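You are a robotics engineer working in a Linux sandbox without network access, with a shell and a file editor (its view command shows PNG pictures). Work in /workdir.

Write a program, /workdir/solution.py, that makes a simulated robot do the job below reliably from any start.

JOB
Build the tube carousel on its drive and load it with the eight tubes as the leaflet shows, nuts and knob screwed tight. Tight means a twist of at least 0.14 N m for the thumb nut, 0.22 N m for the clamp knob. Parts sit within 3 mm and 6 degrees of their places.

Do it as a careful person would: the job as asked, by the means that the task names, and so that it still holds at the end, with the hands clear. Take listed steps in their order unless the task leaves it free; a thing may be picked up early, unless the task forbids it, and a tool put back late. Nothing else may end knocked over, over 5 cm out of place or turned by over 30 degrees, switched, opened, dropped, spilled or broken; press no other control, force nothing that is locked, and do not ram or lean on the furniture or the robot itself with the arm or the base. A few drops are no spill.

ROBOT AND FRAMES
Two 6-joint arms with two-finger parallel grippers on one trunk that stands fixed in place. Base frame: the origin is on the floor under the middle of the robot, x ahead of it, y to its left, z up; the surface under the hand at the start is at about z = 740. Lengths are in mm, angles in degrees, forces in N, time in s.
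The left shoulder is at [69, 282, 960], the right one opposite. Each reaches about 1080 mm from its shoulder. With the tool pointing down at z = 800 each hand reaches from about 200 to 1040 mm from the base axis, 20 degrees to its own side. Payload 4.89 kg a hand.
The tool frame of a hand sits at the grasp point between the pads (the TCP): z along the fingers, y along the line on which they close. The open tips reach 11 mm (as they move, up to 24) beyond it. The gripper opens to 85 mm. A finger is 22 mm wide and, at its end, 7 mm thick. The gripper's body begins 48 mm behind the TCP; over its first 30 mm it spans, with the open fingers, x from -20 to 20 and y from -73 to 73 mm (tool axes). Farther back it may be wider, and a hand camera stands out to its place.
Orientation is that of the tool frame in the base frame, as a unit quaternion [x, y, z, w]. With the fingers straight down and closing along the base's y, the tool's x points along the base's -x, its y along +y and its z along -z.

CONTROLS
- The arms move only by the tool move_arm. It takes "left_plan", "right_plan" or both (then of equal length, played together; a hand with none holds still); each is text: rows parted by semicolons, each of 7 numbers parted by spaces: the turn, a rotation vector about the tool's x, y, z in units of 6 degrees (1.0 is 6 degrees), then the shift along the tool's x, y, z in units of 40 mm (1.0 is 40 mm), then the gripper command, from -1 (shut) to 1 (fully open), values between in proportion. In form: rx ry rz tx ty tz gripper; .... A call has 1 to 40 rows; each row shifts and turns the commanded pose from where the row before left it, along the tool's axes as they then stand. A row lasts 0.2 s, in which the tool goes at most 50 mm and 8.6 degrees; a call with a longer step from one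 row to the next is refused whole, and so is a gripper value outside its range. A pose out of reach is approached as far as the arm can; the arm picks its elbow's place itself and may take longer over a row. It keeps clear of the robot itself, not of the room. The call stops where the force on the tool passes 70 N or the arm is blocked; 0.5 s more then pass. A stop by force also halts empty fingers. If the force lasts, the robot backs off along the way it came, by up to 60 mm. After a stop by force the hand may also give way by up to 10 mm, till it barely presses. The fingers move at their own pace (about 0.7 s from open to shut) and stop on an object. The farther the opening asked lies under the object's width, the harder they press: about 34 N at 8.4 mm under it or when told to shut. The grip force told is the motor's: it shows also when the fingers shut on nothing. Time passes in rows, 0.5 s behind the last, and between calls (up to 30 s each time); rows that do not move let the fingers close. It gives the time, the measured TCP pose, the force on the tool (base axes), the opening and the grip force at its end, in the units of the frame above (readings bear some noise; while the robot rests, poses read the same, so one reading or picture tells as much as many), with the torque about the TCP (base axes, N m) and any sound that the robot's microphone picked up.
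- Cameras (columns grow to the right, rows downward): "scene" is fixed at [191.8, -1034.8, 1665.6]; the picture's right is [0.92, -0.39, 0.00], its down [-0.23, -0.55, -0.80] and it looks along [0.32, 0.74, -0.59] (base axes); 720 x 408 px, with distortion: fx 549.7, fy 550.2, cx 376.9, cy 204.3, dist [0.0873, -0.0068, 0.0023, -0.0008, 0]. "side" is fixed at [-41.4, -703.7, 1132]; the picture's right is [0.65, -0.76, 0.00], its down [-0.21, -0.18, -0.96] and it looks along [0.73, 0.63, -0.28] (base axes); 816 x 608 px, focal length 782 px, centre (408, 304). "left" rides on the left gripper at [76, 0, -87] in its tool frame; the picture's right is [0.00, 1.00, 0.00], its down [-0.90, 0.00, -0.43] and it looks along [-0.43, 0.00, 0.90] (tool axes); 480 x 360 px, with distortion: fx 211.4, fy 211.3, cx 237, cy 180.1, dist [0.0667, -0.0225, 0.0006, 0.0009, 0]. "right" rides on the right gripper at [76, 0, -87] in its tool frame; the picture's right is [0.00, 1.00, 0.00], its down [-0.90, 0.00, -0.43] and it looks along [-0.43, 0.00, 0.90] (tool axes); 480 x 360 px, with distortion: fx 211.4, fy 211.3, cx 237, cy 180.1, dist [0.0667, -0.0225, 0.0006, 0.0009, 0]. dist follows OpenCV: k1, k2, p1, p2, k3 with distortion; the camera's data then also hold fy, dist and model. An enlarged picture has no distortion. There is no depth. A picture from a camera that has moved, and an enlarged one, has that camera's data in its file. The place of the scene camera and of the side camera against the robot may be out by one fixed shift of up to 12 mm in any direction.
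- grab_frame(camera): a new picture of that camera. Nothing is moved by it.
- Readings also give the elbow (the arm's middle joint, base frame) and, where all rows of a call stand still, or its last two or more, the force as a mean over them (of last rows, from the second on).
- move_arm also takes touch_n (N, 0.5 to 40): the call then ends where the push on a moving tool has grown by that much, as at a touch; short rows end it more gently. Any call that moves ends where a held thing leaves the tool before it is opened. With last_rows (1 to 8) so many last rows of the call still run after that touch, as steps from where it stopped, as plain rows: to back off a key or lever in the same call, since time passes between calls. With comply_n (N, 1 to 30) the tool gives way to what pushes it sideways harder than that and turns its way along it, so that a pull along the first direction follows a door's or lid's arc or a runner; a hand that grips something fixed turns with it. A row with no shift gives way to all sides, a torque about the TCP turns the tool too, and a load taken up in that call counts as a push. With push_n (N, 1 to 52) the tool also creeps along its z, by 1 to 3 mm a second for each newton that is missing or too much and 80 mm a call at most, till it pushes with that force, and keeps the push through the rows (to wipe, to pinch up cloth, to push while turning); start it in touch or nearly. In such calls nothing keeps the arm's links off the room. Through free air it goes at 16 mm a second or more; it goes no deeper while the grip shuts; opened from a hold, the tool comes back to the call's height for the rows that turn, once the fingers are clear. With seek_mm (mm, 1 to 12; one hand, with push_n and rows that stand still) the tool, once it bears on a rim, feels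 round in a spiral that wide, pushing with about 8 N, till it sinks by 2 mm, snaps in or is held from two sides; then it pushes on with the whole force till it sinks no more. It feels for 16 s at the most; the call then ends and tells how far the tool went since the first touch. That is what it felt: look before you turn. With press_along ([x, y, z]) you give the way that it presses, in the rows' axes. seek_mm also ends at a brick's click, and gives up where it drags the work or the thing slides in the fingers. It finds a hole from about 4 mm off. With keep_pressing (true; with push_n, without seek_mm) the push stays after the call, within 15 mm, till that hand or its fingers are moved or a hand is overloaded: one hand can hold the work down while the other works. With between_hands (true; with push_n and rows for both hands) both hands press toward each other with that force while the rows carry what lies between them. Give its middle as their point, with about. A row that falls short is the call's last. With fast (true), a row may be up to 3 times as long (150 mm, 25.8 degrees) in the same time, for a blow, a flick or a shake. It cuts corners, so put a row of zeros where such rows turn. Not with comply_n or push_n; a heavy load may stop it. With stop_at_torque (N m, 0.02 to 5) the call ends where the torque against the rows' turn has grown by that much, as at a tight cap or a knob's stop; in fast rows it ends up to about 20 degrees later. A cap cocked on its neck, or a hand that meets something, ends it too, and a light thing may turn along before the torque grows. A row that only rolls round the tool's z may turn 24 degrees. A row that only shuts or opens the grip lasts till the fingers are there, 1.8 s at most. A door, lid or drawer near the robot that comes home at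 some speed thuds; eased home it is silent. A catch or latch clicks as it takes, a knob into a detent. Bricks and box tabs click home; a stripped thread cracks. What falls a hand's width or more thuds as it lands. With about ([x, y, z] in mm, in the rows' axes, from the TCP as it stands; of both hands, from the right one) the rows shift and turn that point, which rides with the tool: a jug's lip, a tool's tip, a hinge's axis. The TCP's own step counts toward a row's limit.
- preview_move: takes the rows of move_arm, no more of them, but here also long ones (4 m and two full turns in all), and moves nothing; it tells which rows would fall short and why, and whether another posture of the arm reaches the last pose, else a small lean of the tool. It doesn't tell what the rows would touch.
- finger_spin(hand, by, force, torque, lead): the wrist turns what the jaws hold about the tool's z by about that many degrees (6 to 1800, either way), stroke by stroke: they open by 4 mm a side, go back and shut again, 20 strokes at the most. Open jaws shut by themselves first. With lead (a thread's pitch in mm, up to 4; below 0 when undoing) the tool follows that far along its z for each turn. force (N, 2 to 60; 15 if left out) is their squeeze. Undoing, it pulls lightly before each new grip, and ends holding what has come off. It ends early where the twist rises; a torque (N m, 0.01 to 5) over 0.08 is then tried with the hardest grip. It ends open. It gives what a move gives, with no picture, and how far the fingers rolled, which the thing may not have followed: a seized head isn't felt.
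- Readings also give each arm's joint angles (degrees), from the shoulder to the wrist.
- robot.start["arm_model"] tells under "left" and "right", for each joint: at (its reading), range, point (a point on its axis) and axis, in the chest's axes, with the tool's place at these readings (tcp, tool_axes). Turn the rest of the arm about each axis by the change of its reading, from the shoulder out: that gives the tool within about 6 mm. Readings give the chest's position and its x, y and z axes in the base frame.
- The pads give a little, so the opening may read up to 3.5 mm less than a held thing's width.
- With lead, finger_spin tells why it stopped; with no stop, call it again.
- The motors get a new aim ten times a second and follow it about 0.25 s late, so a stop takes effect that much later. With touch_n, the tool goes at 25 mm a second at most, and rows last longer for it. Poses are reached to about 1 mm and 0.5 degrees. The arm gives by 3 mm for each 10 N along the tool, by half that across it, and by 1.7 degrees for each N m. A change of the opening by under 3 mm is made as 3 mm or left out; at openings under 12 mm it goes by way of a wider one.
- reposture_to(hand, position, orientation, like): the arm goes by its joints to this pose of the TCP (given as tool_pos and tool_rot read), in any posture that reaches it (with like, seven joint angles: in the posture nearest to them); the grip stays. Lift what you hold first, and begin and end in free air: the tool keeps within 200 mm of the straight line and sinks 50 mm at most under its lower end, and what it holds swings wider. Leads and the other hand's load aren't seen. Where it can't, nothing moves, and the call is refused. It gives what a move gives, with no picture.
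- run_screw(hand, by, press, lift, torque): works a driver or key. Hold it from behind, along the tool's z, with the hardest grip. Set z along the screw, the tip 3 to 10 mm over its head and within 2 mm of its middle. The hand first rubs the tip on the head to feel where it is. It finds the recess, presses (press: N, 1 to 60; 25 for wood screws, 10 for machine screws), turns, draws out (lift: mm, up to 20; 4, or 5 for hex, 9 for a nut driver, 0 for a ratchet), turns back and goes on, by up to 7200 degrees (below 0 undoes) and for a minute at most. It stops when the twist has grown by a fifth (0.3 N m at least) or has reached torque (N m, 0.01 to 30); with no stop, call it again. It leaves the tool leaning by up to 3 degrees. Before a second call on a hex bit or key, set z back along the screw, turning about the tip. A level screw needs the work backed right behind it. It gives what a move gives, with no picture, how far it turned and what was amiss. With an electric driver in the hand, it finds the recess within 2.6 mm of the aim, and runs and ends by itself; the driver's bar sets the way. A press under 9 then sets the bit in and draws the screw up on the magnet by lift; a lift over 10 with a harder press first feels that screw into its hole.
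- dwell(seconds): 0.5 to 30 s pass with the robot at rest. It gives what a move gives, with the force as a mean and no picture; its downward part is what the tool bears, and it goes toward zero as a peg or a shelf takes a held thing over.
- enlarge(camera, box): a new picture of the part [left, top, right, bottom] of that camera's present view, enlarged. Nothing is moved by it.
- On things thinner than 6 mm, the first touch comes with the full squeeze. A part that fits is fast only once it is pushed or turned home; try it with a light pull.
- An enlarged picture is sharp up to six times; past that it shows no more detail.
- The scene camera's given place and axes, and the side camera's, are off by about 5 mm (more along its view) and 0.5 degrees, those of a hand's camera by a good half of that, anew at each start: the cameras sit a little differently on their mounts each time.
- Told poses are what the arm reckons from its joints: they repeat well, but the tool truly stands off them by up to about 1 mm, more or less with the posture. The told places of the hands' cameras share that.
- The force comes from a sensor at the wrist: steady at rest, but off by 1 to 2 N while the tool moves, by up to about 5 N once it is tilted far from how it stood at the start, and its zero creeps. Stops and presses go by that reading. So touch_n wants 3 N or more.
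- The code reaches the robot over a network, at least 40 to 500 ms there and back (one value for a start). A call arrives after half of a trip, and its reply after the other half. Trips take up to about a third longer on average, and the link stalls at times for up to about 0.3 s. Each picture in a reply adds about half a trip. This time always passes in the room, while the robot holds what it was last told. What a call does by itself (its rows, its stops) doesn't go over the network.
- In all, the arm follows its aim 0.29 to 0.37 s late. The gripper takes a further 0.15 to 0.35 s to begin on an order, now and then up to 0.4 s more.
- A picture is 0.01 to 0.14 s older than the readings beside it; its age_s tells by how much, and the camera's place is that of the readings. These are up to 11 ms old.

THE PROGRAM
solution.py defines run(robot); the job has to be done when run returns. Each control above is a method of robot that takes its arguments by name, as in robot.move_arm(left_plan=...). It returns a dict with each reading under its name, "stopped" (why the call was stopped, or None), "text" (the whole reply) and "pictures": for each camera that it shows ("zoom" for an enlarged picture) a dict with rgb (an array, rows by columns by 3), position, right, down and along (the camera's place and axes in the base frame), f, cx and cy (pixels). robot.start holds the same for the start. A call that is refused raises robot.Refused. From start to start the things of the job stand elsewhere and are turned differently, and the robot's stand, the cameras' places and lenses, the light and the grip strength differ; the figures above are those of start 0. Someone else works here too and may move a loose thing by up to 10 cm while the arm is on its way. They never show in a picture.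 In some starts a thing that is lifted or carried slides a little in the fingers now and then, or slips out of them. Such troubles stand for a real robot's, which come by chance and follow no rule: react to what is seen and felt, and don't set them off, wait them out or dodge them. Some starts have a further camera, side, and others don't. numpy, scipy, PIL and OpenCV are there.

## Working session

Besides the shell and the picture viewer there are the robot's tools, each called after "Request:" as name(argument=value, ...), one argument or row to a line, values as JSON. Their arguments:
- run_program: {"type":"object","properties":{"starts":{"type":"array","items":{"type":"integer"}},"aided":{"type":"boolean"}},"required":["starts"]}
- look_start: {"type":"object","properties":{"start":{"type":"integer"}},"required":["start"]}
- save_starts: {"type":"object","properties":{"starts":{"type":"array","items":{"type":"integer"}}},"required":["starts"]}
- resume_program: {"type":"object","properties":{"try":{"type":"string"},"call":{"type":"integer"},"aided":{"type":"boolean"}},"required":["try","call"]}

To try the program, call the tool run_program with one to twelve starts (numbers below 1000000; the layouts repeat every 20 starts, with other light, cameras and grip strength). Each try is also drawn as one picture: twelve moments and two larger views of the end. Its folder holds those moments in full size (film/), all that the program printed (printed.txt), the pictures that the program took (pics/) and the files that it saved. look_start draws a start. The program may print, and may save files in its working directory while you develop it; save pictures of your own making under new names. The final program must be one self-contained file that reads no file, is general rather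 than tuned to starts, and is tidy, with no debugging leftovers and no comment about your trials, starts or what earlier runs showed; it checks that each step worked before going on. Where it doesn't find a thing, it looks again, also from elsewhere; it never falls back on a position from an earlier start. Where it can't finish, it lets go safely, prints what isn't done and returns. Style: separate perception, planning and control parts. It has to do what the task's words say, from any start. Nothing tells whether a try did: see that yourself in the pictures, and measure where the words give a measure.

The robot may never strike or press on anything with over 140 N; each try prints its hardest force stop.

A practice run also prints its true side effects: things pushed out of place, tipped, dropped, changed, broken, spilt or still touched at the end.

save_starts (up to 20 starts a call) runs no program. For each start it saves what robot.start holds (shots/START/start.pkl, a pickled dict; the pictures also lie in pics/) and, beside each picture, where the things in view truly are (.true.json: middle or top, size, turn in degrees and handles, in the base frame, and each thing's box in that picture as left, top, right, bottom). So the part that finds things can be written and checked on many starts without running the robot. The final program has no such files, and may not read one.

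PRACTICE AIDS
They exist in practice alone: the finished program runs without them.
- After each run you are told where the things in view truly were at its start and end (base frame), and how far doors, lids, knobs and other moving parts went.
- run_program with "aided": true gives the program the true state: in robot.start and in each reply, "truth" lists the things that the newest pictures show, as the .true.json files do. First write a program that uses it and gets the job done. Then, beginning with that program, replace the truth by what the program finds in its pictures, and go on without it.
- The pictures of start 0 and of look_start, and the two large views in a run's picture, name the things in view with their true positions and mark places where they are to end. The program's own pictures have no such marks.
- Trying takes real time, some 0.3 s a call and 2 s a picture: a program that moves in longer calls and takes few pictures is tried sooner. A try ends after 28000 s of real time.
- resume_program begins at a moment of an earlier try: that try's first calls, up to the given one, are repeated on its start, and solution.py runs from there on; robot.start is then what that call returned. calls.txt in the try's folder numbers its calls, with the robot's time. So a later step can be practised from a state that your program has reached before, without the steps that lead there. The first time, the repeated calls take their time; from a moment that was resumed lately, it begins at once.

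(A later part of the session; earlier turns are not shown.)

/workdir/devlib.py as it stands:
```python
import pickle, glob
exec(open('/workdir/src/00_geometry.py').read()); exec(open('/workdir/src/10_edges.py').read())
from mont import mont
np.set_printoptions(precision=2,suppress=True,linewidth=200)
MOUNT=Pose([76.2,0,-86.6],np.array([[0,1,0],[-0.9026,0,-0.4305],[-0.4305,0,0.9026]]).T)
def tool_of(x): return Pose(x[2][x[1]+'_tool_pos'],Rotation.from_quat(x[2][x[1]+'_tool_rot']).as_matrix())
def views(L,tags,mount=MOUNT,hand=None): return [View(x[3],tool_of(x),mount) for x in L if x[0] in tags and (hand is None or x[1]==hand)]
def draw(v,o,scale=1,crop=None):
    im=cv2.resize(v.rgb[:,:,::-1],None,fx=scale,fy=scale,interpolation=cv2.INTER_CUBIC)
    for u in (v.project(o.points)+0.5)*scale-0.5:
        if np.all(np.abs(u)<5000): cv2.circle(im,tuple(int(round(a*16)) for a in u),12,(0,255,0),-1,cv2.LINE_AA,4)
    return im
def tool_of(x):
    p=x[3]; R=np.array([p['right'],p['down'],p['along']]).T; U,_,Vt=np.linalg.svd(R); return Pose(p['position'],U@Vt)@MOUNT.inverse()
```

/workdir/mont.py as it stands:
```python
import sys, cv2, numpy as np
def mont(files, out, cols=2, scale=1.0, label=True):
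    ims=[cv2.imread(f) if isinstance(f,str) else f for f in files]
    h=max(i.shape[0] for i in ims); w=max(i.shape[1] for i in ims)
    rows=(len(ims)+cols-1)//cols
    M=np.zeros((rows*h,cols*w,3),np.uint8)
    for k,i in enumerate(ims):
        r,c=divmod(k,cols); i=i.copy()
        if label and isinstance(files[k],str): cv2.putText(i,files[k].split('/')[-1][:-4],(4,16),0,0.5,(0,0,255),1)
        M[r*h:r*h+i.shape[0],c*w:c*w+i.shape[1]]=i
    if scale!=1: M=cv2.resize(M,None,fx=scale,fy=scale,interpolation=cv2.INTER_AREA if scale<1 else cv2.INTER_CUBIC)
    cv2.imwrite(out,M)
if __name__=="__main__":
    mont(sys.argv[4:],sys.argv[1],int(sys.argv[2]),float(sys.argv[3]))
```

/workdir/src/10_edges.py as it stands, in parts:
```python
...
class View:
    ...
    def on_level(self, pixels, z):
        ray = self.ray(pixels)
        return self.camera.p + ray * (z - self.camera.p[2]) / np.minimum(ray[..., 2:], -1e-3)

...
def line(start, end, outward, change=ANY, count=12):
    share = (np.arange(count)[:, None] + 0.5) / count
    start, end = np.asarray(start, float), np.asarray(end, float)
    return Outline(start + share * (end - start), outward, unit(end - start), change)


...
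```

Request:
run_program(
  starts=[10,11,12,13,14,15,16,17,18,19],
)

```text
start 10: the program ran to its end; ended at 23 s after 41 calls; force stops 0; side effects: none; picture: runs/013_start10/film.png
truly, at the start (base frame, mm): thrust ring middle [408.0, 153.0, 746.0], turned -165.0 degrees; lower disc middle [623.0, 187.0, 772.0], turned -86.0 degrees; upper disc middle [594.0, -271.0, 751.0], turned -1.0 degrees; spacer middle [860.0, 436.0, 760.0], turned 108.0 degrees; spacer middle [528.0, 351.0, 760.0], turned -34.0 degrees; spacer middle [489.0, 204.0, 760.0], turned -7.0 degrees; spacer middle [584.0, 391.0, 760.0], turned 76.0 degrees; cream-capped saline tube middle [755.0, 300.0, 794.0], turned -90.0 degrees; cream-capped saline tube middle [803.0, 250.0, 794.0], turned -90.0 degrees; blue-capped broth tube middle [755.0, 200.0, 794.0], turned -90.0 degrees; blue-capped broth tube middle [803.0, 150.0, 794.0], turned -90.0 degrees; blue-capped broth tube middle [755.0, 250.0, 794.0], turned -90.0 degrees; blue-capped broth tube middle [803.0, 300.0, 794.0], turned -90.0 degrees; cream-capped saline tube middle [803.0, 200.0, 794.0], turned -90.0 degrees; cream-capped saline tube middle [755.0, 150.0, 794.0], turned -90.0 degrees; thumb nut middle [672.0, -124.0, 747.0], turned 94.0 degrees
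truly, at the end (base frame, mm): thrust ring middle [408.0, 153.0, 746.0], turned -165.0 degrees; lower disc middle [623.0, 187.0, 772.0], turned -86.0 degrees; upper disc middle [594.0, -271.0, 751.0], turned -1.0 degrees; spacer middle [860.0, 436.0, 760.0], turned 108.0 degrees; spacer middle [528.0, 351.0, 760.0], turned -34.0 degrees; spacer middle [489.0, 204.0, 760.0], turned -7.0 degrees; spacer middle [584.0, 391.0, 760.0], turned 76.0 degrees; cream-capped saline tube middle [755.0, 300.0, 794.0], turned -90.0 degrees; cream-capped saline tube middle [803.0, 250.0, 794.0], turned -90.0 degrees; blue-capped broth tube middle [755.0, 200.0, 794.0], turned -90.0 degrees; blue-capped broth tube middle [803.0, 150.0, 794.0], turned -90.0 degrees; blue-capped broth tube middle [755.0, 250.0, 794.0], turned -90.0 degrees; blue-capped broth tube middle [803.0, 300.0, 794.0], turned -90.0 degrees; cream-capped saline tube middle [803.0, 200.0, 794.0], turned -90.0 degrees; cream-capped saline tube middle [755.0, 150.0, 794.0], turned -90.0 degrees; thumb nut middle [672.0, -124.0, 747.0], turned 94.0 degrees

start 11: the program ran to its end; ended at 32 s after 41 calls; force stops 0; side effects: none; picture: runs/013_start11/film.png
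truly, at the start (base frame, mm): thrust ring middle [753.0, -95.0, 746.0], turned 71.0 degrees; lower disc middle [666.0, 186.0, 772.0], turned -82.0 degrees; upper disc middle [663.0, -257.0, 751.0], turned 168.0 degrees; spacer middle [578.0, 327.0, 760.0], turned -159.0 degrees; spacer middle [756.0, 322.0, 760.0], turned 79.0 degrees; spacer middle [518.0, 142.0, 760.0], turned -14.0 degrees; spacer middle [943.0, 246.0, 760.0], turned 134.0 degrees; cream-capped saline tube middle [805.0, 300.0, 794.0], turned -90.0 degrees; cream-capped saline tube middle [853.0, 250.0, 794.0], turned -90.0 degrees; blue-capped broth tube middle [805.0, 200.0, 794.0], turned -90.0 degrees; blue-capped broth tube middle [853.0, 150.0, 794.0], turned -90.0 degrees; blue-capped broth tube middle [805.0, 250.0, 794.0], turned -90.0 degrees; blue-capped broth tube middle [853.0, 300.0, 794.0], turned -90.0 degrees; cream-capped saline tube middle [853.0, 200.0, 794.0], turned -90.0 degrees; cream-capped saline tube middle [805.0, 150.0, 794.0], turned -90.0 degrees; thumb nut middle [528.0, -53.0, 747.0], turned 59.0 degrees
truly, at the end (base frame, mm): thrust ring middle [753.0, -95.0, 746.0], turned 71.0 degrees; lower disc middle [666.0, 186.0, 772.0], turned -82.0 degrees; upper disc middle [663.0, -257.0, 751.0], turned 168.0 degrees; spacer middle [578.0, 327.0, 760.0], turned -159.0 degrees; spacer middle [756.0, 322.0, 760.0], turned 79.0 degrees; spacer middle [518.0, 142.0, 760.0], turned -14.0 degrees; spacer middle [943.0, 246.0, 760.0], turned 134.0 degrees; cream-capped saline tube middle [805.0, 300.0, 794.0], turned -90.0 degrees; cream-capped saline tube middle [853.0, 250.0, 794.0], turned -90.0 degrees; blue-capped broth tube middle [805.0, 200.0, 794.0],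 turned -90.0 degrees; blue-capped broth tube middle [853.0, 150.0, 794.0], turned -90.0 degrees; blue-capped broth tube middle [805.0, 250.0, 794.0], turned -90.0 degrees; blue-capped broth tube middle [853.0, 300.0, 794.0], turned -90.0 degrees; cream-capped saline tube middle [853.0, 200.0, 794.0], turned -90.0 degrees; cream-capped saline tube middle [805.0, 150.0, 794.0], turned -90.0 degrees; thumb nut middle [528.0, -53.0, 747.0], turned 59.0 degrees

start 12: the program ran to its end; ended at 28 s after 41 calls; force stops 0; side effects: none; picture: runs/013_start12/film.png
truly, at the start (base frame, mm): thrust ring middle [378.0, 99.0, 746.0], turned 21.0 degrees; lower disc middle [579.0, 180.0, 772.0], turned 151.0 degrees; upper disc middle [662.0, -250.0, 751.0], turned -88.0 degrees; spacer middle [484.0, 7.0, 760.0], turned 106.0 degrees; spacer middle [890.0, 326.0, 760.0], turned 96.0 degrees; spacer middle [569.0, 451.0, 760.0], turned -145.0 degrees; spacer middle [585.0, 341.0, 760.0], turned -148.0 degrees; cream-capped saline tube middle [755.0, 300.0, 794.0], turned -90.0 degrees; cream-capped saline tube middle [803.0, 250.0, 794.0], turned -90.0 degrees; blue-capped broth tube middle [755.0, 200.0, 794.0], turned -90.0 degrees; blue-capped broth tube middle [803.0, 150.0, 794.0], turned -90.0 degrees; blue-capped broth tube middle [755.0, 250.0, 794.0], turned -90.0 degrees; blue-capped broth tube middle [803.0, 300.0, 794.0], turned -90.0 degrees; cream-capped saline tube middle [803.0, 200.0, 794.0], turned -90.0 degrees; cream-capped saline tube middle [755.0, 150.0, 794.0], turned -90.0 degrees; thumb nut middle [579.0, -407.0, 747.0], turned 64.0 degrees
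truly, at the end (base frame, mm): thrust ring middle [378.0, 99.0, 746.0], turned 21.0 degrees; lower disc middle [579.0, 180.0, 772.0], turned 151.0 degrees; upper disc middle [662.0, -250.0, 751.0], turned -88.0 degrees; spacer middle [484.0, 7.0, 760.0], turned 106.0 degrees; spacer middle [890.0, 326.0, 760.0], turned 96.0 degrees; spacer middle [569.0, 451.0, 760.0], turned -145.0 degrees; spacer middle [585.0, 341.0, 760.0], turned -148.0 degrees; cream-capped saline tube middle [755.0, 300.0, 794.0], turned -90.0 degrees; cream-capped saline tube middle [803.0, 250.0, 794.0], turned -90.0 degrees; blue-capped broth tube middle [755.0, 200.0, 794.0], turned -90.0 degrees; blue-capped broth tube middle [803.0, 150.0, 794.0], turned -90.0 degrees; blue-capped broth tube middle [755.0, 250.0, 794.0], turned -90.0 degrees; blue-capped broth tube middle [803.0, 300.0, 794.0], turned -90.0 degrees; cream-capped saline tube middle [803.0, 200.0, 794.0], turned -90.0 degrees; cream-capped saline tube middle [755.0, 150.0, 794.0], turned -90.0 degrees; thumb nut middle [579.0, -407.0, 747.0], turned 64.0 degrees

start 13: the program ran to its end; ended at 28 s after 41 calls; force stops 0; side effects: none; picture: runs/013_start13/film.png
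truly, at the start (base frame, mm): thrust ring middle [349.0, 21.0, 746.0], turned 139.0 degrees; lower disc middle [623.0, 242.0, 772.0], turned -91.0 degrees; upper disc middle [651.0, -197.0, 751.0], turned -177.0 degrees; spacer middle [745.0, 4.0, 760.0], turned -128.0 degrees; spacer middle [908.0, 357.0, 760.0], turned -44.0 degrees; spacer middle [725.0, 413.0, 760.0], turned -132.0 degrees; spacer middle [601.0, 366.0, 760.0], turned -46.0 degrees; cream-capped saline tube middle [755.0, 300.0, 794.0], turned -90.0 degrees; cream-capped saline tube middle [803.0, 250.0, 794.0], turned -90.0 degrees; blue-capped broth tube middle [755.0, 200.0, 794.0], turned -90.0 degrees; blue-capped broth tube middle [803.0, 150.0, 794.0], turned -90.0 degrees; blue-capped broth tube middle [755.0, 250.0, 794.0], turned -90.0 degrees; blue-capped broth tube middle [803.0, 300.0, 794.0], turned -90.0 degrees; cream-capped saline tube middle [803.0, 200.0, 794.0], turned -90.0 degrees; cream-capped saline tube middle [755.0, 150.0, 794.0], turned -90.0 degrees; thumb nut middle [360.0, -160.0, 747.0], turned 85.0 degrees
truly, at the end (base frame, mm): thrust ring middle [349.0, 21.0, 746.0], turned 139.0 degrees; lower disc middle [623.0, 242.0, 772.0], turned -91.0 degrees; upper disc middle [651.0, -197.0, 751.0], turned -177.0 degrees; spacer middle [745.0, 4.0, 760.0], turned -128.0 degrees; spacer middle [908.0, 357.0, 760.0], turned -44.0 degrees; spacer middle [725.0, 413.0, 760.0], turned -132.0 degrees; spacer middle [601.0, 366.0, 760.0], turned -46.0 degrees; cream-capped saline tube middle [755.0, 300.0, 794.0], turned -90.0 degrees; cream-capped saline tube middle [803.0, 250.0, 794.0], turned -90.0 degrees; blue-capped broth tube middle [755.0, 200.0, 794.0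], turned -90.0 degrees; blue-capped broth tube middle [803.0, 150.0, 794.0], turned -90.0 degrees; blue-capped broth tube middle [755.0, 250.0, 794.0], turned -90.0 degrees; blue-capped broth tube middle [803.0, 300.0, 794.0], turned -90.0 degrees; cream-capped saline tube middle [803.0, 200.0, 794.0], turned -90.0 degrees; cream-capped saline tube middle [755.0, 150.0, 794.0], turned -90.0 degrees; thumb nut middle [360.0, -160.0, 747.0], turned 85.0 degrees

start 14: the program ran to its end; ended at 27 s after 41 calls; force stops 0; side effects: none; picture: runs/013_start14/film.png
truly, at the start (base frame, mm): thrust ring middle [738.0, -4.0, 746.0], turned 104.0 degrees; lower disc middle [485.0, 319.0, 772.0], turned -39.0 degrees; upper disc middle [644.0, -177.0, 751.0], turned 101.0 degrees; spacer middle [501.0, 98.0, 760.0], turned 27.0 degrees; spacer middle [654.0, 420.0, 760.0], turned 20.0 degrees; spacer middle [849.0, 359.0, 760.0], turned 39.0 degrees; spacer middle [718.0, 463.0, 760.0], turned 73.0 degrees; cream-capped saline tube middle [755.0, 300.0, 794.0], turned -90.0 degrees; cream-capped saline tube middle [803.0, 250.0, 794.0], turned -90.0 degrees; blue-capped broth tube middle [755.0, 200.0, 794.0], turned -90.0 degrees; blue-capped broth tube middle [803.0, 150.0, 794.0], turned -90.0 degrees; blue-capped broth tube middle [755.0, 250.0, 794.0], turned -90.0 degrees; blue-capped broth tube middle [803.0, 300.0, 794.0], turned -90.0 degrees; cream-capped saline tube middle [803.0, 200.0, 794.0], turned -90.0 degrees; cream-capped saline tube middle [755.0, 150.0, 794.0], turned -90.0 degrees; thumb nut middle [451.0, -100.0, 747.0], turned 34.0 degrees
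truly, at the end (base frame, mm): thrust ring middle [738.0, -4.0, 746.0], turned 104.0 degrees; lower disc middle [485.0, 319.0, 772.0], turned -39.0 degrees; upper disc middle [644.0, -177.0, 751.0], turned 101.0 degrees; spacer middle [501.0, 98.0, 760.0], turned 27.0 degrees; spacer middle [654.0, 420.0, 760.0], turned 20.0 degrees; spacer middle [849.0, 359.0, 760.0], turned 39.0 degrees; spacer middle [718.0, 463.0, 760.0], turned 73.0 degrees; cream-capped saline tube middle [755.0, 300.0, 794.0], turned -90.0 degrees; cream-capped saline tube middle [803.0, 250.0, 794.0], turned -90.0 degrees; blue-capped broth tube middle [755.0, 200.0, 794.0], turned -90.0 degrees; blue-capped broth tube middle [803.0, 150.0, 794.0], turned -90.0 degrees; blue-capped broth tube middle [755.0, 250.0, 794.0], turned -90.0 degrees; blue-capped broth tube middle [803.0, 300.0, 794.0], turned -90.0 degrees; cream-capped saline tube middle [803.0, 200.0, 794.0], turned -90.0 degrees; cream-capped saline tube middle [755.0, 150.0, 794.0], turned -90.0 degrees; thumb nut middle [451.0, -100.0, 747.0], turned 34.0 degrees

start 15: the program ran to its end; ended at 44 s after 41 calls; force stops 0; side effects: none; picture: runs/013_start15/film.png
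truly, at the start (base frame, mm): thrust ring middle [734.0, -22.0, 746.0], turned -159.0 degrees; lower disc middle [345.0, 252.0, 772.0], turned -165.0 degrees; upper disc middle [600.0, -233.0, 751.0], turned 81.0 degrees; spacer middle [881.0, 147.0, 760.0], turned -10.0 degrees; spacer middle [910.0, 277.0, 760.0], turned 14.0 degrees; spacer middle [556.0, 156.0, 760.0], turned 150.0 degrees; spacer middle [495.0, 351.0, 760.0], turned 157.0 degrees; cream-capped saline tube middle [755.0, 300.0, 794.0], turned -90.0 degrees; cream-capped saline tube middle [803.0, 250.0, 794.0], turned -90.0 degrees; blue-capped broth tube middle [755.0, 200.0, 794.0], turned -90.0 degrees; blue-capped broth tube middle [803.0, 150.0, 794.0], turned -90.0 degrees; blue-capped broth tube middle [755.0, 250.0, 794.0], turned -90.0 degrees; blue-capped broth tube middle [803.0, 300.0, 794.0], turned -90.0 degrees; cream-capped saline tube middle [803.0, 200.0, 794.0], turned -90.0 degrees; cream-capped saline tube middle [755.0, 150.0, 794.0], turned -90.0 degrees; thumb nut middle [415.0, 27.0, 747.0], turned 159.0 degrees
truly, at the end (base frame, mm): thrust ring middle [734.0, -22.0, 746.0], turned -159.0 degrees; lower disc middle [345.0, 252.0, 772.0], turned -165.0 degrees; upper disc middle [600.0, -233.0, 751.0], turned 81.0 degrees; spacer middle [881.0, 147.0, 760.0], turned -10.0 degrees; spacer middle [910.0, 277.0, 760.0], turned 14.0 degrees; spacer middle [556.0, 156.0, 760.0], turned 150.0 degrees; spacer middle [495.0, 351.0, 760.0], turned 157.0 degrees; cream-capped saline tube middle [755.0, 300.0, 794.0], turned -90.0 degrees; cream-capped saline tube middle [803.0, 250.0, 794.0], turned -90.0 degrees; blue-capped broth tube middle [755.0, 200.0, 794.0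], turned -90.0 degrees; blue-capped broth tube middle [803.0, 150.0, 794.0], turned -90.0 degrees; blue-capped broth tube middle [755.0, 250.0, 794.0], turned -90.0 degrees; blue-capped broth tube middle [803.0, 300.0, 794.0], turned -90.0 degrees; cream-capped saline tube middle [803.0, 200.0, 794.0], turned -90.0 degrees; cream-capped saline tube middle [755.0, 150.0, 794.0], turned -90.0 degrees; thumb nut middle [415.0, 27.0, 747.0], turned 159.0 degrees

start 16: the program ran to its end; ended at 41 s after 41 calls; force stops 0; side effects: none; picture: runs/013_start16/film.png
truly, at the start (base frame, mm): thrust ring middle [462.0, 354.0, 746.0], turned -82.0 degrees; lower disc middle [676.0, 234.0, 772.0], turned -84.0 degrees; upper disc middle [700.0, -155.0, 751.0], turned -84.0 degrees; spacer middle [504.0, 239.0, 760.0], turned -131.0 degrees; spacer middle [482.0, 168.0, 760.0], turned -175.0 degrees; spacer middle [938.0, 227.0, 760.0], turned 141.0 degrees; spacer middle [805.0, 157.0, 760.0], turned 128.0 degrees; cream-capped saline tube middle [805.0, 350.0, 794.0], turned -90.0 degrees; cream-capped saline tube middle [853.0, 300.0, 794.0], turned -90.0 degrees; blue-capped broth tube middle [805.0, 250.0, 794.0], turned -90.0 degrees; blue-capped broth tube middle [853.0, 200.0, 794.0], turned -90.0 degrees; blue-capped broth tube middle [805.0, 300.0, 794.0], turned -90.0 degrees; blue-capped broth tube middle [853.0, 350.0, 794.0], turned -90.0 degrees; cream-capped saline tube middle [853.0, 250.0, 794.0], turned -90.0 degrees; cream-capped saline tube middle [805.0, 200.0, 794.0], turned -90.0 degrees; thumb nut middle [356.0, -7.0, 747.0], turned 131.0 degrees
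truly, at the end (base frame, mm): thrust ring middle [462.0, 354.0, 746.0], turned -82.0 degrees; lower disc middle [676.0, 234.0, 772.0], turned -84.0 degrees; upper disc middle [700.0, -155.0, 751.0], turned -84.0 degrees; spacer middle [504.0, 239.0, 760.0], turned -131.0 degrees; spacer middle [482.0, 168.0, 760.0], turned -175.0 degrees; spacer middle [938.0, 227.0, 760.0], turned 141.0 degrees; spacer middle [805.0, 157.0, 760.0], turned 128.0 degrees; cream-capped saline tube middle [805.0, 350.0, 794.0], turned -90.0 degrees; cream-capped saline tube middle [853.0, 300.0, 794.0], turned -90.0 degrees; blue-capped broth tube middle [805.0, 250.0, 794.0], turned -90.0 degrees; blue-capped broth tube middle [853.0, 200.0, 794.0], turned -90.0 degrees; blue-capped broth tube middle [805.0, 300.0, 794.0], turned -90.0 degrees; blue-capped broth tube middle [853.0, 350.0, 794.0], turned -90.0 degrees; cream-capped saline tube middle [853.0, 250.0, 794.0], turned -90.0 degrees; cream-capped saline tube middle [805.0, 200.0, 794.0], turned -90.0 degrees; thumb nut middle [356.0, -7.0, 747.0], turned 131.0 degrees

start 17: the program ran to its end; ended at 33 s after 41 calls; force stops 0; side effects: none; picture: runs/013_start17/film.png
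truly, at the start (base frame, mm): thrust ring middle [482.0, -81.0, 746.0], turned 116.0 degrees; lower disc middle [617.0, 234.0, 772.0], turned -92.0 degrees; upper disc middle [650.0, -161.0, 751.0], turned -90.0 degrees; spacer middle [485.0, 508.0, 760.0], turned 134.0 degrees; spacer middle [925.0, 324.0, 760.0], turned 162.0 degrees; spacer middle [622.0, 406.0, 760.0], turned -1.0 degrees; spacer middle [457.0, 310.0, 760.0], turned -112.0 degrees; cream-capped saline tube middle [755.0, 350.0, 794.0], turned -90.0 degrees; cream-capped saline tube middle [803.0, 300.0, 794.0], turned -90.0 degrees; blue-capped broth tube middle [755.0, 250.0, 794.0], turned -90.0 degrees; blue-capped broth tube middle [803.0, 200.0, 794.0], turned -90.0 degrees; blue-capped broth tube middle [755.0, 300.0, 794.0], turned -90.0 degrees; blue-capped broth tube middle [803.0, 350.0, 794.0], turned -90.0 degrees; cream-capped saline tube middle [803.0, 250.0, 794.0], turned -90.0 degrees; cream-capped saline tube middle [755.0, 200.0, 794.0], turned -90.0 degrees; thumb nut middle [473.0, 145.0, 747.0], turned -101.0 degrees
truly, at the end (base frame, mm): thrust ring middle [482.0, -81.0, 746.0], turned 116.0 degrees; lower disc middle [617.0, 234.0, 772.0], turned -92.0 degrees; upper disc middle [650.0, -161.0, 751.0], turned -90.0 degrees; spacer middle [485.0, 508.0, 760.0], turned 134.0 degrees; spacer middle [925.0, 324.0, 760.0], turned 162.0 degrees; spacer middle [622.0, 406.0, 760.0], turned -1.0 degrees; spacer middle [457.0, 310.0, 760.0], turned -112.0 degrees; cream-capped saline tube middle [755.0, 350.0, 794.0], turned -90.0 degrees; cream-capped saline tube middle [803.0, 300.0, 794.0], turned -90.0 degrees; blue-capped broth tube middle [755.0, 250.0, 794.0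], turned -90.0 degrees; blue-capped broth tube middle [803.0, 200.0, 794.0], turned -90.0 degrees; blue-capped broth tube middle [755.0, 300.0, 794.0], turned -90.0 degrees; blue-capped broth tube middle [803.0, 350.0, 794.0], turned -90.0 degrees; cream-capped saline tube middle [803.0, 250.0, 794.0], turned -90.0 degrees; cream-capped saline tube middle [755.0, 200.0, 794.0], turned -90.0 degrees; thumb nut middle [473.0, 145.0, 747.0], turned -101.0 degrees

start 18: the program ran to its end; ended at 31 s after 41 calls; force stops 0; side effects: none; picture: runs/013_start18/film.png
truly, at the start (base frame, mm): thrust ring middle [467.0, 76.0, 746.0], turned 5.0 degrees; lower disc middle [614.0, 190.0, 772.0], turned -81.0 degrees; upper disc middle [647.0, -210.0, 751.0], turned 158.0 degrees; spacer middle [669.0, 441.0, 760.0], turned -130.0 degrees; spacer middle [432.0, 238.0, 760.0], turned -174.0 degrees; spacer middle [728.0, 419.0, 760.0], turned -9.0 degrees; spacer middle [858.0, 330.0, 760.0], turned 30.0 degrees; cream-capped saline tube middle [755.0, 300.0, 794.0], turned -90.0 degrees; cream-capped saline tube middle [803.0, 250.0, 794.0], turned -90.0 degrees; blue-capped broth tube middle [755.0, 200.0, 794.0], turned -90.0 degrees; blue-capped broth tube middle [803.0, 150.0, 794.0], turned -90.0 degrees; blue-capped broth tube middle [755.0, 250.0, 794.0], turned -90.0 degrees; blue-capped broth tube middle [803.0, 300.0, 794.0], turned -90.0 degrees; cream-capped saline tube middle [803.0, 200.0, 794.0], turned -90.0 degrees; cream-capped saline tube middle [755.0, 150.0, 794.0], turned -90.0 degrees; thumb nut middle [730.0, 4.0, 747.0], turned -95.0 degrees
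truly, at the end (base frame, mm): thrust ring middle [467.0, 76.0, 746.0], turned 5.0 degrees; lower disc middle [614.0, 190.0, 772.0], turned -81.0 degrees; upper disc middle [647.0, -210.0, 751.0], turned 158.0 degrees; spacer middle [669.0, 441.0, 760.0], turned -130.0 degrees; spacer middle [432.0, 238.0, 760.0], turned -174.0 degrees; spacer middle [728.0, 419.0, 760.0], turned -9.0 degrees; spacer middle [858.0, 330.0, 760.0], turned 30.0 degrees; cream-capped saline tube middle [755.0, 300.0, 794.0], turned -90.0 degrees; cream-capped saline tube middle [803.0, 250.0, 794.0], turned -90.0 degrees; blue-capped broth tube middle [755.0, 200.0, 794.0], turned -90.0 degrees; blue-capped broth tube middle [803.0, 150.0, 794.0], turned -90.0 degrees; blue-capped broth tube middle [755.0, 250.0, 794.0], turned -90.0 degrees; blue-capped broth tube middle [803.0, 300.0, 794.0], turned -90.0 degrees; cream-capped saline tube middle [803.0, 200.0, 794.0], turned -90.0 degrees; cream-capped saline tube middle [755.0, 150.0, 794.0], turned -90.0 degrees; thumb nut middle [730.0, 4.0, 747.0], turned -95.0 degrees

start 19: the program ran to its end; ended at 28 s after 41 calls; force stops 0; side effects: none; picture: runs/013_start19/film.png
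truly, at the start (base frame, mm): thrust ring middle [450.0, 155.0, 746.0], turned -105.0 degrees; lower disc middle [613.0, 173.0, 772.0], turned -88.0 degrees; upper disc middle [619.0, -179.0, 751.0], turned -165.0 degrees; spacer middle [304.0, 130.0, 760.0], turned -95.0 degrees; spacer middle [487.0, 273.0, 760.0], turned -61.0 degrees; spacer middle [608.0, 315.0, 760.0], turned -97.0 degrees; spacer middle [625.0, 454.0, 760.0], turned 50.0 degrees; cream-capped saline tube middle [755.0, 300.0, 794.0], turned -90.0 degrees; cream-capped saline tube middle [803.0, 250.0, 794.0], turned -90.0 degrees; blue-capped broth tube middle [755.0, 200.0, 794.0], turned -90.0 degrees; blue-capped broth tube middle [803.0, 150.0, 794.0], turned -90.0 degrees; blue-capped broth tube middle [755.0, 250.0, 794.0], turned -90.0 degrees; blue-capped broth tube middle [803.0, 300.0, 794.0], turned -90.0 degrees; cream-capped saline tube middle [803.0, 200.0, 794.0], turned -90.0 degrees; cream-capped saline tube middle [755.0, 150.0, 794.0], turned -90.0 degrees; thumb nut middle [395.0, -219.0, 747.0], turned -107.0 degrees
truly, at the end (base frame, mm): thrust ring middle [450.0, 155.0, 746.0], turned -105.0 degrees; lower disc middle [613.0, 173.0, 772.0], turned -88.0 degrees; upper disc middle [619.0, -179.0, 751.0], turned -165.0 degrees; spacer middle [304.0, 130.0, 760.0], turned -95.0 degrees; spacer middle [487.0, 273.0, 760.0], turned -61.0 degrees; spacer middle [608.0, 315.0, 760.0], turned -97.0 degrees; spacer middle [625.0, 454.0, 760.0], turned 50.0 degrees; cream-capped saline tube middle [755.0, 300.0, 794.0], turned -90.0 degrees; cream-capped saline tube middle [803.0, 250.0, 794.0], turned -90.0 degrees; blue-capped broth tube middle [755.0, 200.0, 794.0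], turned -90.0 degrees; blue-capped broth tube middle [803.0, 150.0, 794.0], turned -90.0 degrees; blue-capped broth tube middle [755.0, 250.0, 794.0], turned -90.0 degrees; blue-capped broth tube middle [803.0, 300.0, 794.0], turned -90.0 degrees; cream-capped saline tube middle [803.0, 200.0, 794.0], turned -90.0 degrees; cream-capped saline tube middle [755.0, 150.0, 794.0], turned -90.0 degrees; thumb nut middle [395.0, -219.0, 747.0], turned -107.0 degrees
```

```bash
cd /workdir && python3 - <<'E'
exec(open('/workdir/devlib.py').read())
ims=[]
for s in range(10,20):
    L=pickle.load(open(f'/workdir/runs/013_start{s}/log.pkl','rb'))
    ims+=[x[3]['rgb'][:,:,::-1].copy() for x in L if x[0]=='4full']
L=pickle.load(open(f'/workdir/runs/012_start8/log.pkl','rb'))
ims+=[x[3]['rgb'][:,:,::-1].copy() for x in L if x[0] in('3full','2full') and x[1]=='left']
mont(ims,'view/a.png',4,0.8)
E
```

```text
(no output)
```

View /workdir/view/a.png

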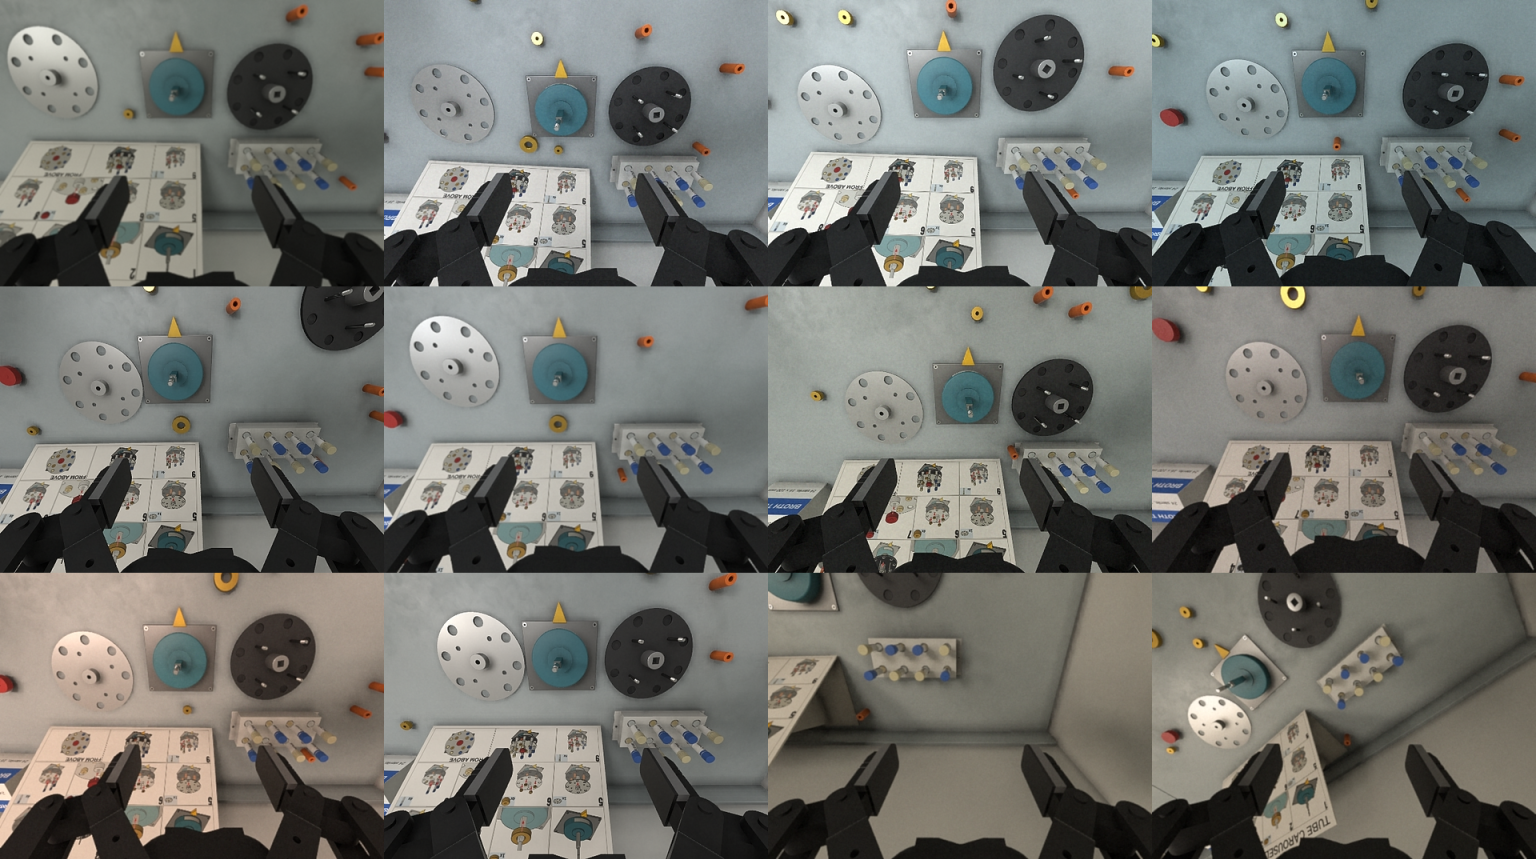

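```bash
cd /workdir && cat >> devlib.py <<'E'
def survey_log(s): return pickle.load(open(f'/workdir/runs/{"012" if s<10 else "013"}_start{s}/log.pkl','rb'))
def grid(im,step=40,scale=1):
    im=im.copy()
    for x in range(0,int(im.shape[1]/scale),step): cv2.line(im,(int(x*scale),0),(int(x*scale),8),(0,0,255)); cv2.putText(im,str(x),(int(x*scale),18),0,.35,(0,0,255))
    for y in range(0,int(im.shape[0]/scale),step): cv2.line(im,(0,int(y*scale)),(8,int(y*scale)),(0,0,255)); cv2.putText(im,str(y),(8,int(y*scale)+4),0,.35,(0,0,255))
    return im
E
python3 - <<'E'
exec(open('/workdir/devlib.py').read())
L=survey_log(8)
sel=[x for x in L if (x[0],x[1]) in (('2full','left'),('3full','left'),('1full','right'),('2full','right'))]
mont([grid(cv2.resize(cv2.convertScaleAbs(x[3]['rgb'][:,:,::-1],alpha=1.3),None,fx=1.6,fy=1.6,interpolation=cv2.INTER_CUBIC),40,1.6) for x in sel],'view/a.png',2,1)
print([(x[0],x[1]) for x in sel])
E
```

```text
[('1full', 'right'), ('2full', 'left'), ('2full', 'right'), ('3full', 'left')]
```

View /workdir/view/a.png

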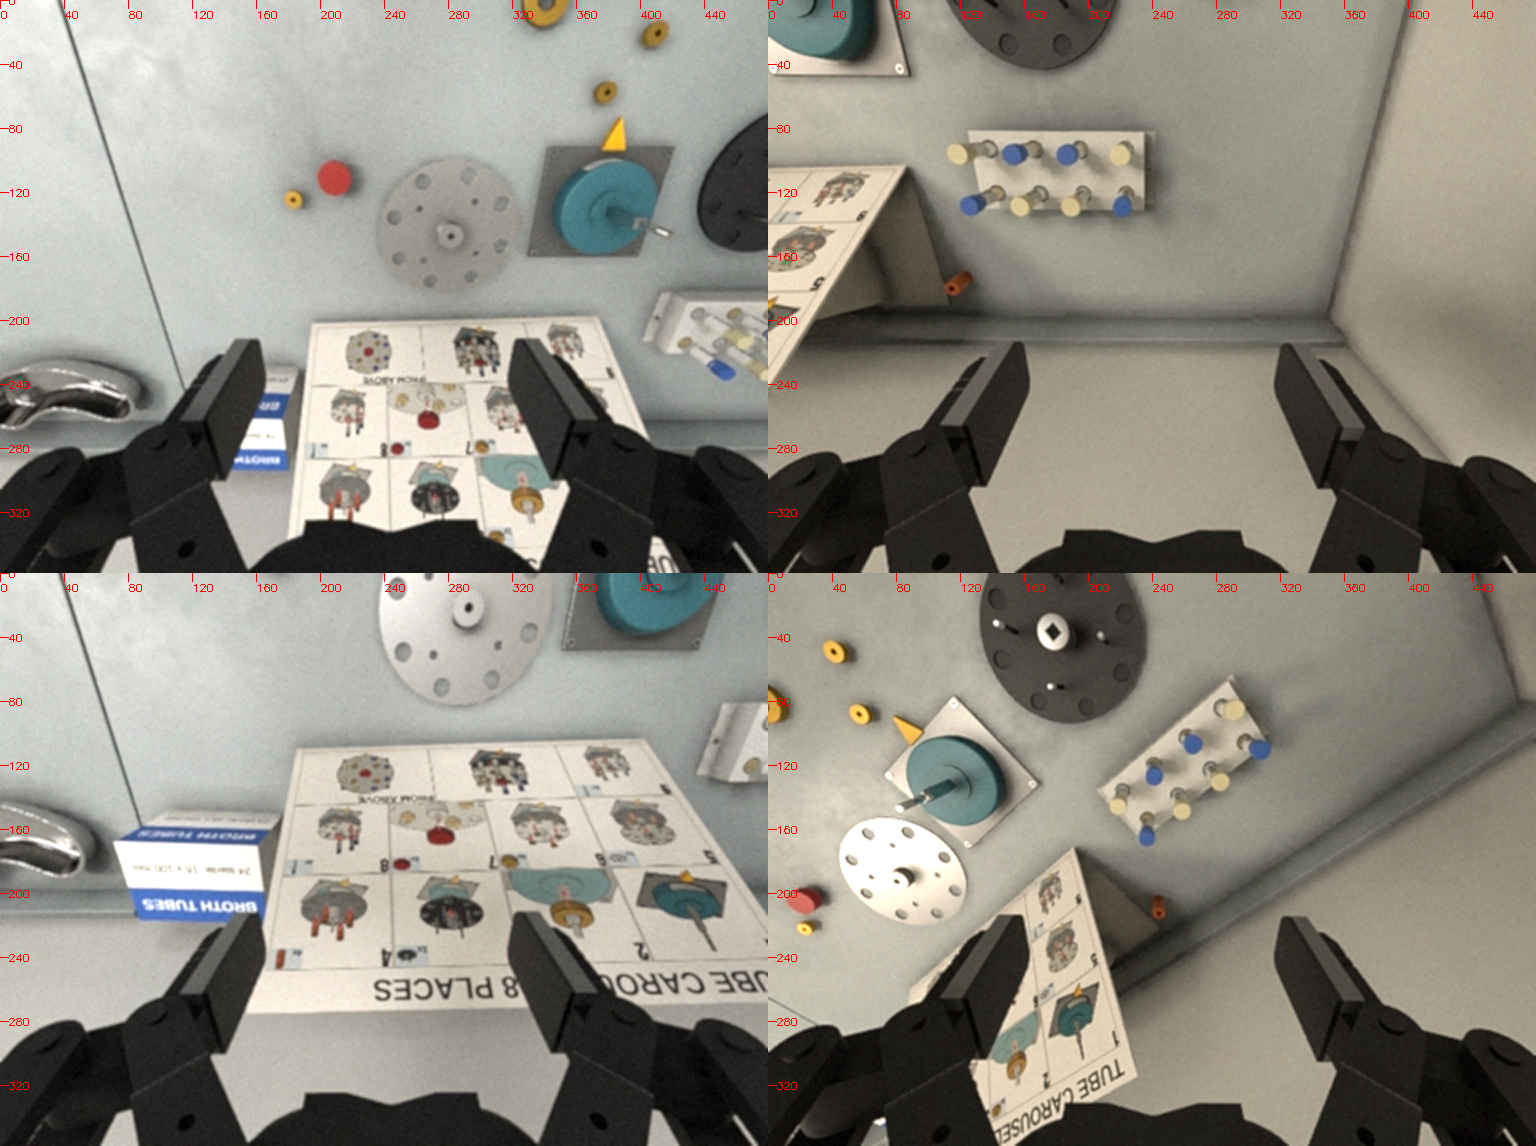

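```bash
cd /workdir && python3 - <<'E'
exec(open('/workdir/devlib.py').read())
L=survey_log(8)
def V(t,h): return views(L,[t],hand=h)[0]
a,b,c,d=V('1full','right'),V('2full','left'),V('2full','right'),V('3full','left')
print('BL',b.on_level([88,104],742),d.on_level([191,172],742),c.on_level([401,104],742),a.on_level([373,198],742))
print('BR',c.on_level([186,110],742),a.on_level([195,202],742))
print('foot',b.on_level([113,190],740),d.on_level([247,222],740))
print('upstand',b.on_level([[200,199],[350,199],[398,0]],740), b.on_level([[200,215]],800))
for z in (980,1000,1020,1040,1060): print('top',z,d.on_level([230.5,315],z),c.on_level([300,272],z),c.on_level([154,274],z))
print('box',c.on_level([[92,148],[175,149]],740),c.on_level([[71,167],[161,172],[86,216]],840))
print('seam',a.on_level([[37,0],[115,240]],740))
a=V('0full','left'); print('front',a.on_level([[200,8],[406,10]],740))
E
```

```text
BL [823.65  36.07 742.  ] [826.83  33.59 742.  ] [825.22  34.78 742.  ] [826.23  36.28 742.  ]
BR [ 836.37 -384.49  742.  ] [ 836.94 -384.07  742.  ]
foot [1014.5    36.21  740.  ] [1022.34   43.13  740.  ]
upstand [[1039.03  236.95  740.  ]
 [1039.52  593.79  740.  ]
 [ 662.37  590.42  740.  ]] [[1043.09  246.3   800.  ]]
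top 980 [1005.35   10.52  980.  ] [1009.46 -199.8   980.  ] [1013.06 -393.22  980.  ]
top 1000 [ 982.05   31.46 1000.  ] [ 986.8  -207.59 1000.  ] [ 990.05 -382.32 1000.  ]
top 1020 [ 958.74   52.39 1020.  ] [ 964.13 -215.38 1020.  ] [ 967.04 -371.42 1020.  ]
top 1040 [ 935.44   73.32 1040.  ] [ 941.47 -223.17 1040.  ] [ 944.03 -360.52 1040.  ]
top 1060 [ 912.13   94.26 1060.  ] [ 918.81 -230.95 1060.  ] [ 921.02 -349.62 1060.  ]
box [[ 914.46 -593.15  740.  ]
 [ 916.71 -416.79  740.  ]] [[ 917.1  -569.09  840.  ]
 [ 926.52 -415.85  840.  ]
 [1018.57 -573.92  840.  ]]
seam [[ 454.11 -608.61  740.  ]
 [ 953.91 -603.8   740.  ]]
front [[222.26 265.08 740.  ]
 [225.08 606.75 740.  ]]
```

```bash
cd /workdir
python3 - <<'E'
import pickle,numpy as np
s=pickle.load(open('/workdir/shots/1/start.pkl','rb'))
print(s.keys())
for h in('left','right'):
    m=s['arm_model'][h]; print(h,m.keys() if isinstance(m,dict) else type(m))
    print(m)
print(s['chest position'],s['chest axes'],s['left_tool_pos'],s['left_joint angles'])
E
python3 mont.py view/a.png 2 1 shots/1/pics/000_scene.png $(ls shots/*/pics/000_side.png | sed -n 2p)
```

```text
dict_keys(['stopped', 'text', 'clock', 'left_tool_pos', 'left_tool_rot', 'left_force', 'left_ft_torque', 'left_width', 'left_finger_force', 'left_joint angles', 'left_elbow', 'right_tool_pos', 'right_tool_rot', 'right_force', 'right_ft_torque', 'right_width', 'right_finger_force', 'right_joint angles', 'right_elbow', 'chest position', 'chest axes', 'pictures', 'arm_model'])
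left dict_keys(['at', 'range', 'point', 'axis', 'slides', 'tcp', 'tool_axes'])
{'at': [-10.45, 4.39, 0.0, 98.56, 102.94, 90.0, -10.44], 'range': [[-170.0, 170.0], [-95.0, 112.0], [0.0, 0.0], [2.0, 164.0], [-66.0, 273.0], [-170.0, 170.0], [-175.0, 175.0]], 'point': [[60.0, 420.0, 0.0], [85.0, 284.3, 0.0], [85.0, 284.3, 0.0], [93.2, 419.0, 423.8], [468.9, 488.3, 335.9], [492.0, 363.4, 335.9], [590.3, 381.6, 235.9]], 'axis': [[0.0, 0.0, -1.0], [-0.1814, 0.9834, 0.0], [0.0, 0.0, 0.0], [-0.1814, 0.9834, 0.0], [0.1814, -0.9834, 0.0], [0.9834, 0.1814, -0.0002], [0.0002, 0.0, 1.0]], 'slides': [False, False, False, False, False, False, False], 'tcp': [590.3, 381.6, 93.9], 'tool_axes': [[-1.0, -0.0003, 0.0002], [-0.0003, 1.0, 0.0], [-0.0002, 0.0, -1.0]]}
right dict_keys(['at', 'range', 'point', 'axis', 'slides', 'tcp', 'tool_axes'])
{'at': [18.63, 9.89, 0.0, 87.94, 97.82, 89.91, 18.68], 'range': [[-170.0, 170.0], [-95.0, 112.0], [0.0, 0.0], [2.0, 164.0], [-66.0, 273.0], [-170.0, 170.0], [-175.0, 175.0]], 'point': [[60.0, -420.0, 0.0], [15.9, -289.2, 0.0], [15.9, -289.2, 0.0], [126.9, -390.0, 418.7], [494.9, -266.0, 365.3], [454.4, -145.6, 365.3], [549.1, -113.5, 265.3]], 'axis': [[0.0, 0.0, 1.0], [-0.3195, 0.9476, 0.0], [0.0, 0.0, 0.0], [-0.3195, 0.9476, 0.0], [0.3195, -0.9476, 0.0], [-0.9476, -0.3195, 0.0002], [-0.0007, 0.0014, -1.0]], 'slides': [False, False, False, False, False, False, False], 'tcp': [548.9, -113.3, 123.2], 'tool_axes': [[-1.0, 0.0009, 0.0007], [0.0009, 1.0, 0.0014], [-0.0007, 0.0014, -1.0]]}
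[-0.1, -0.0, 960.1] [[1.0, 0.0004, 0.0], [-0.0004, 1.0, 0.0], [0.0, 0.0, 1.0]] [590.1, 381.7, 1053.8] [-10.5, 4.4, 0.0, 98.6, 102.9, 90.0, -10.4]
```

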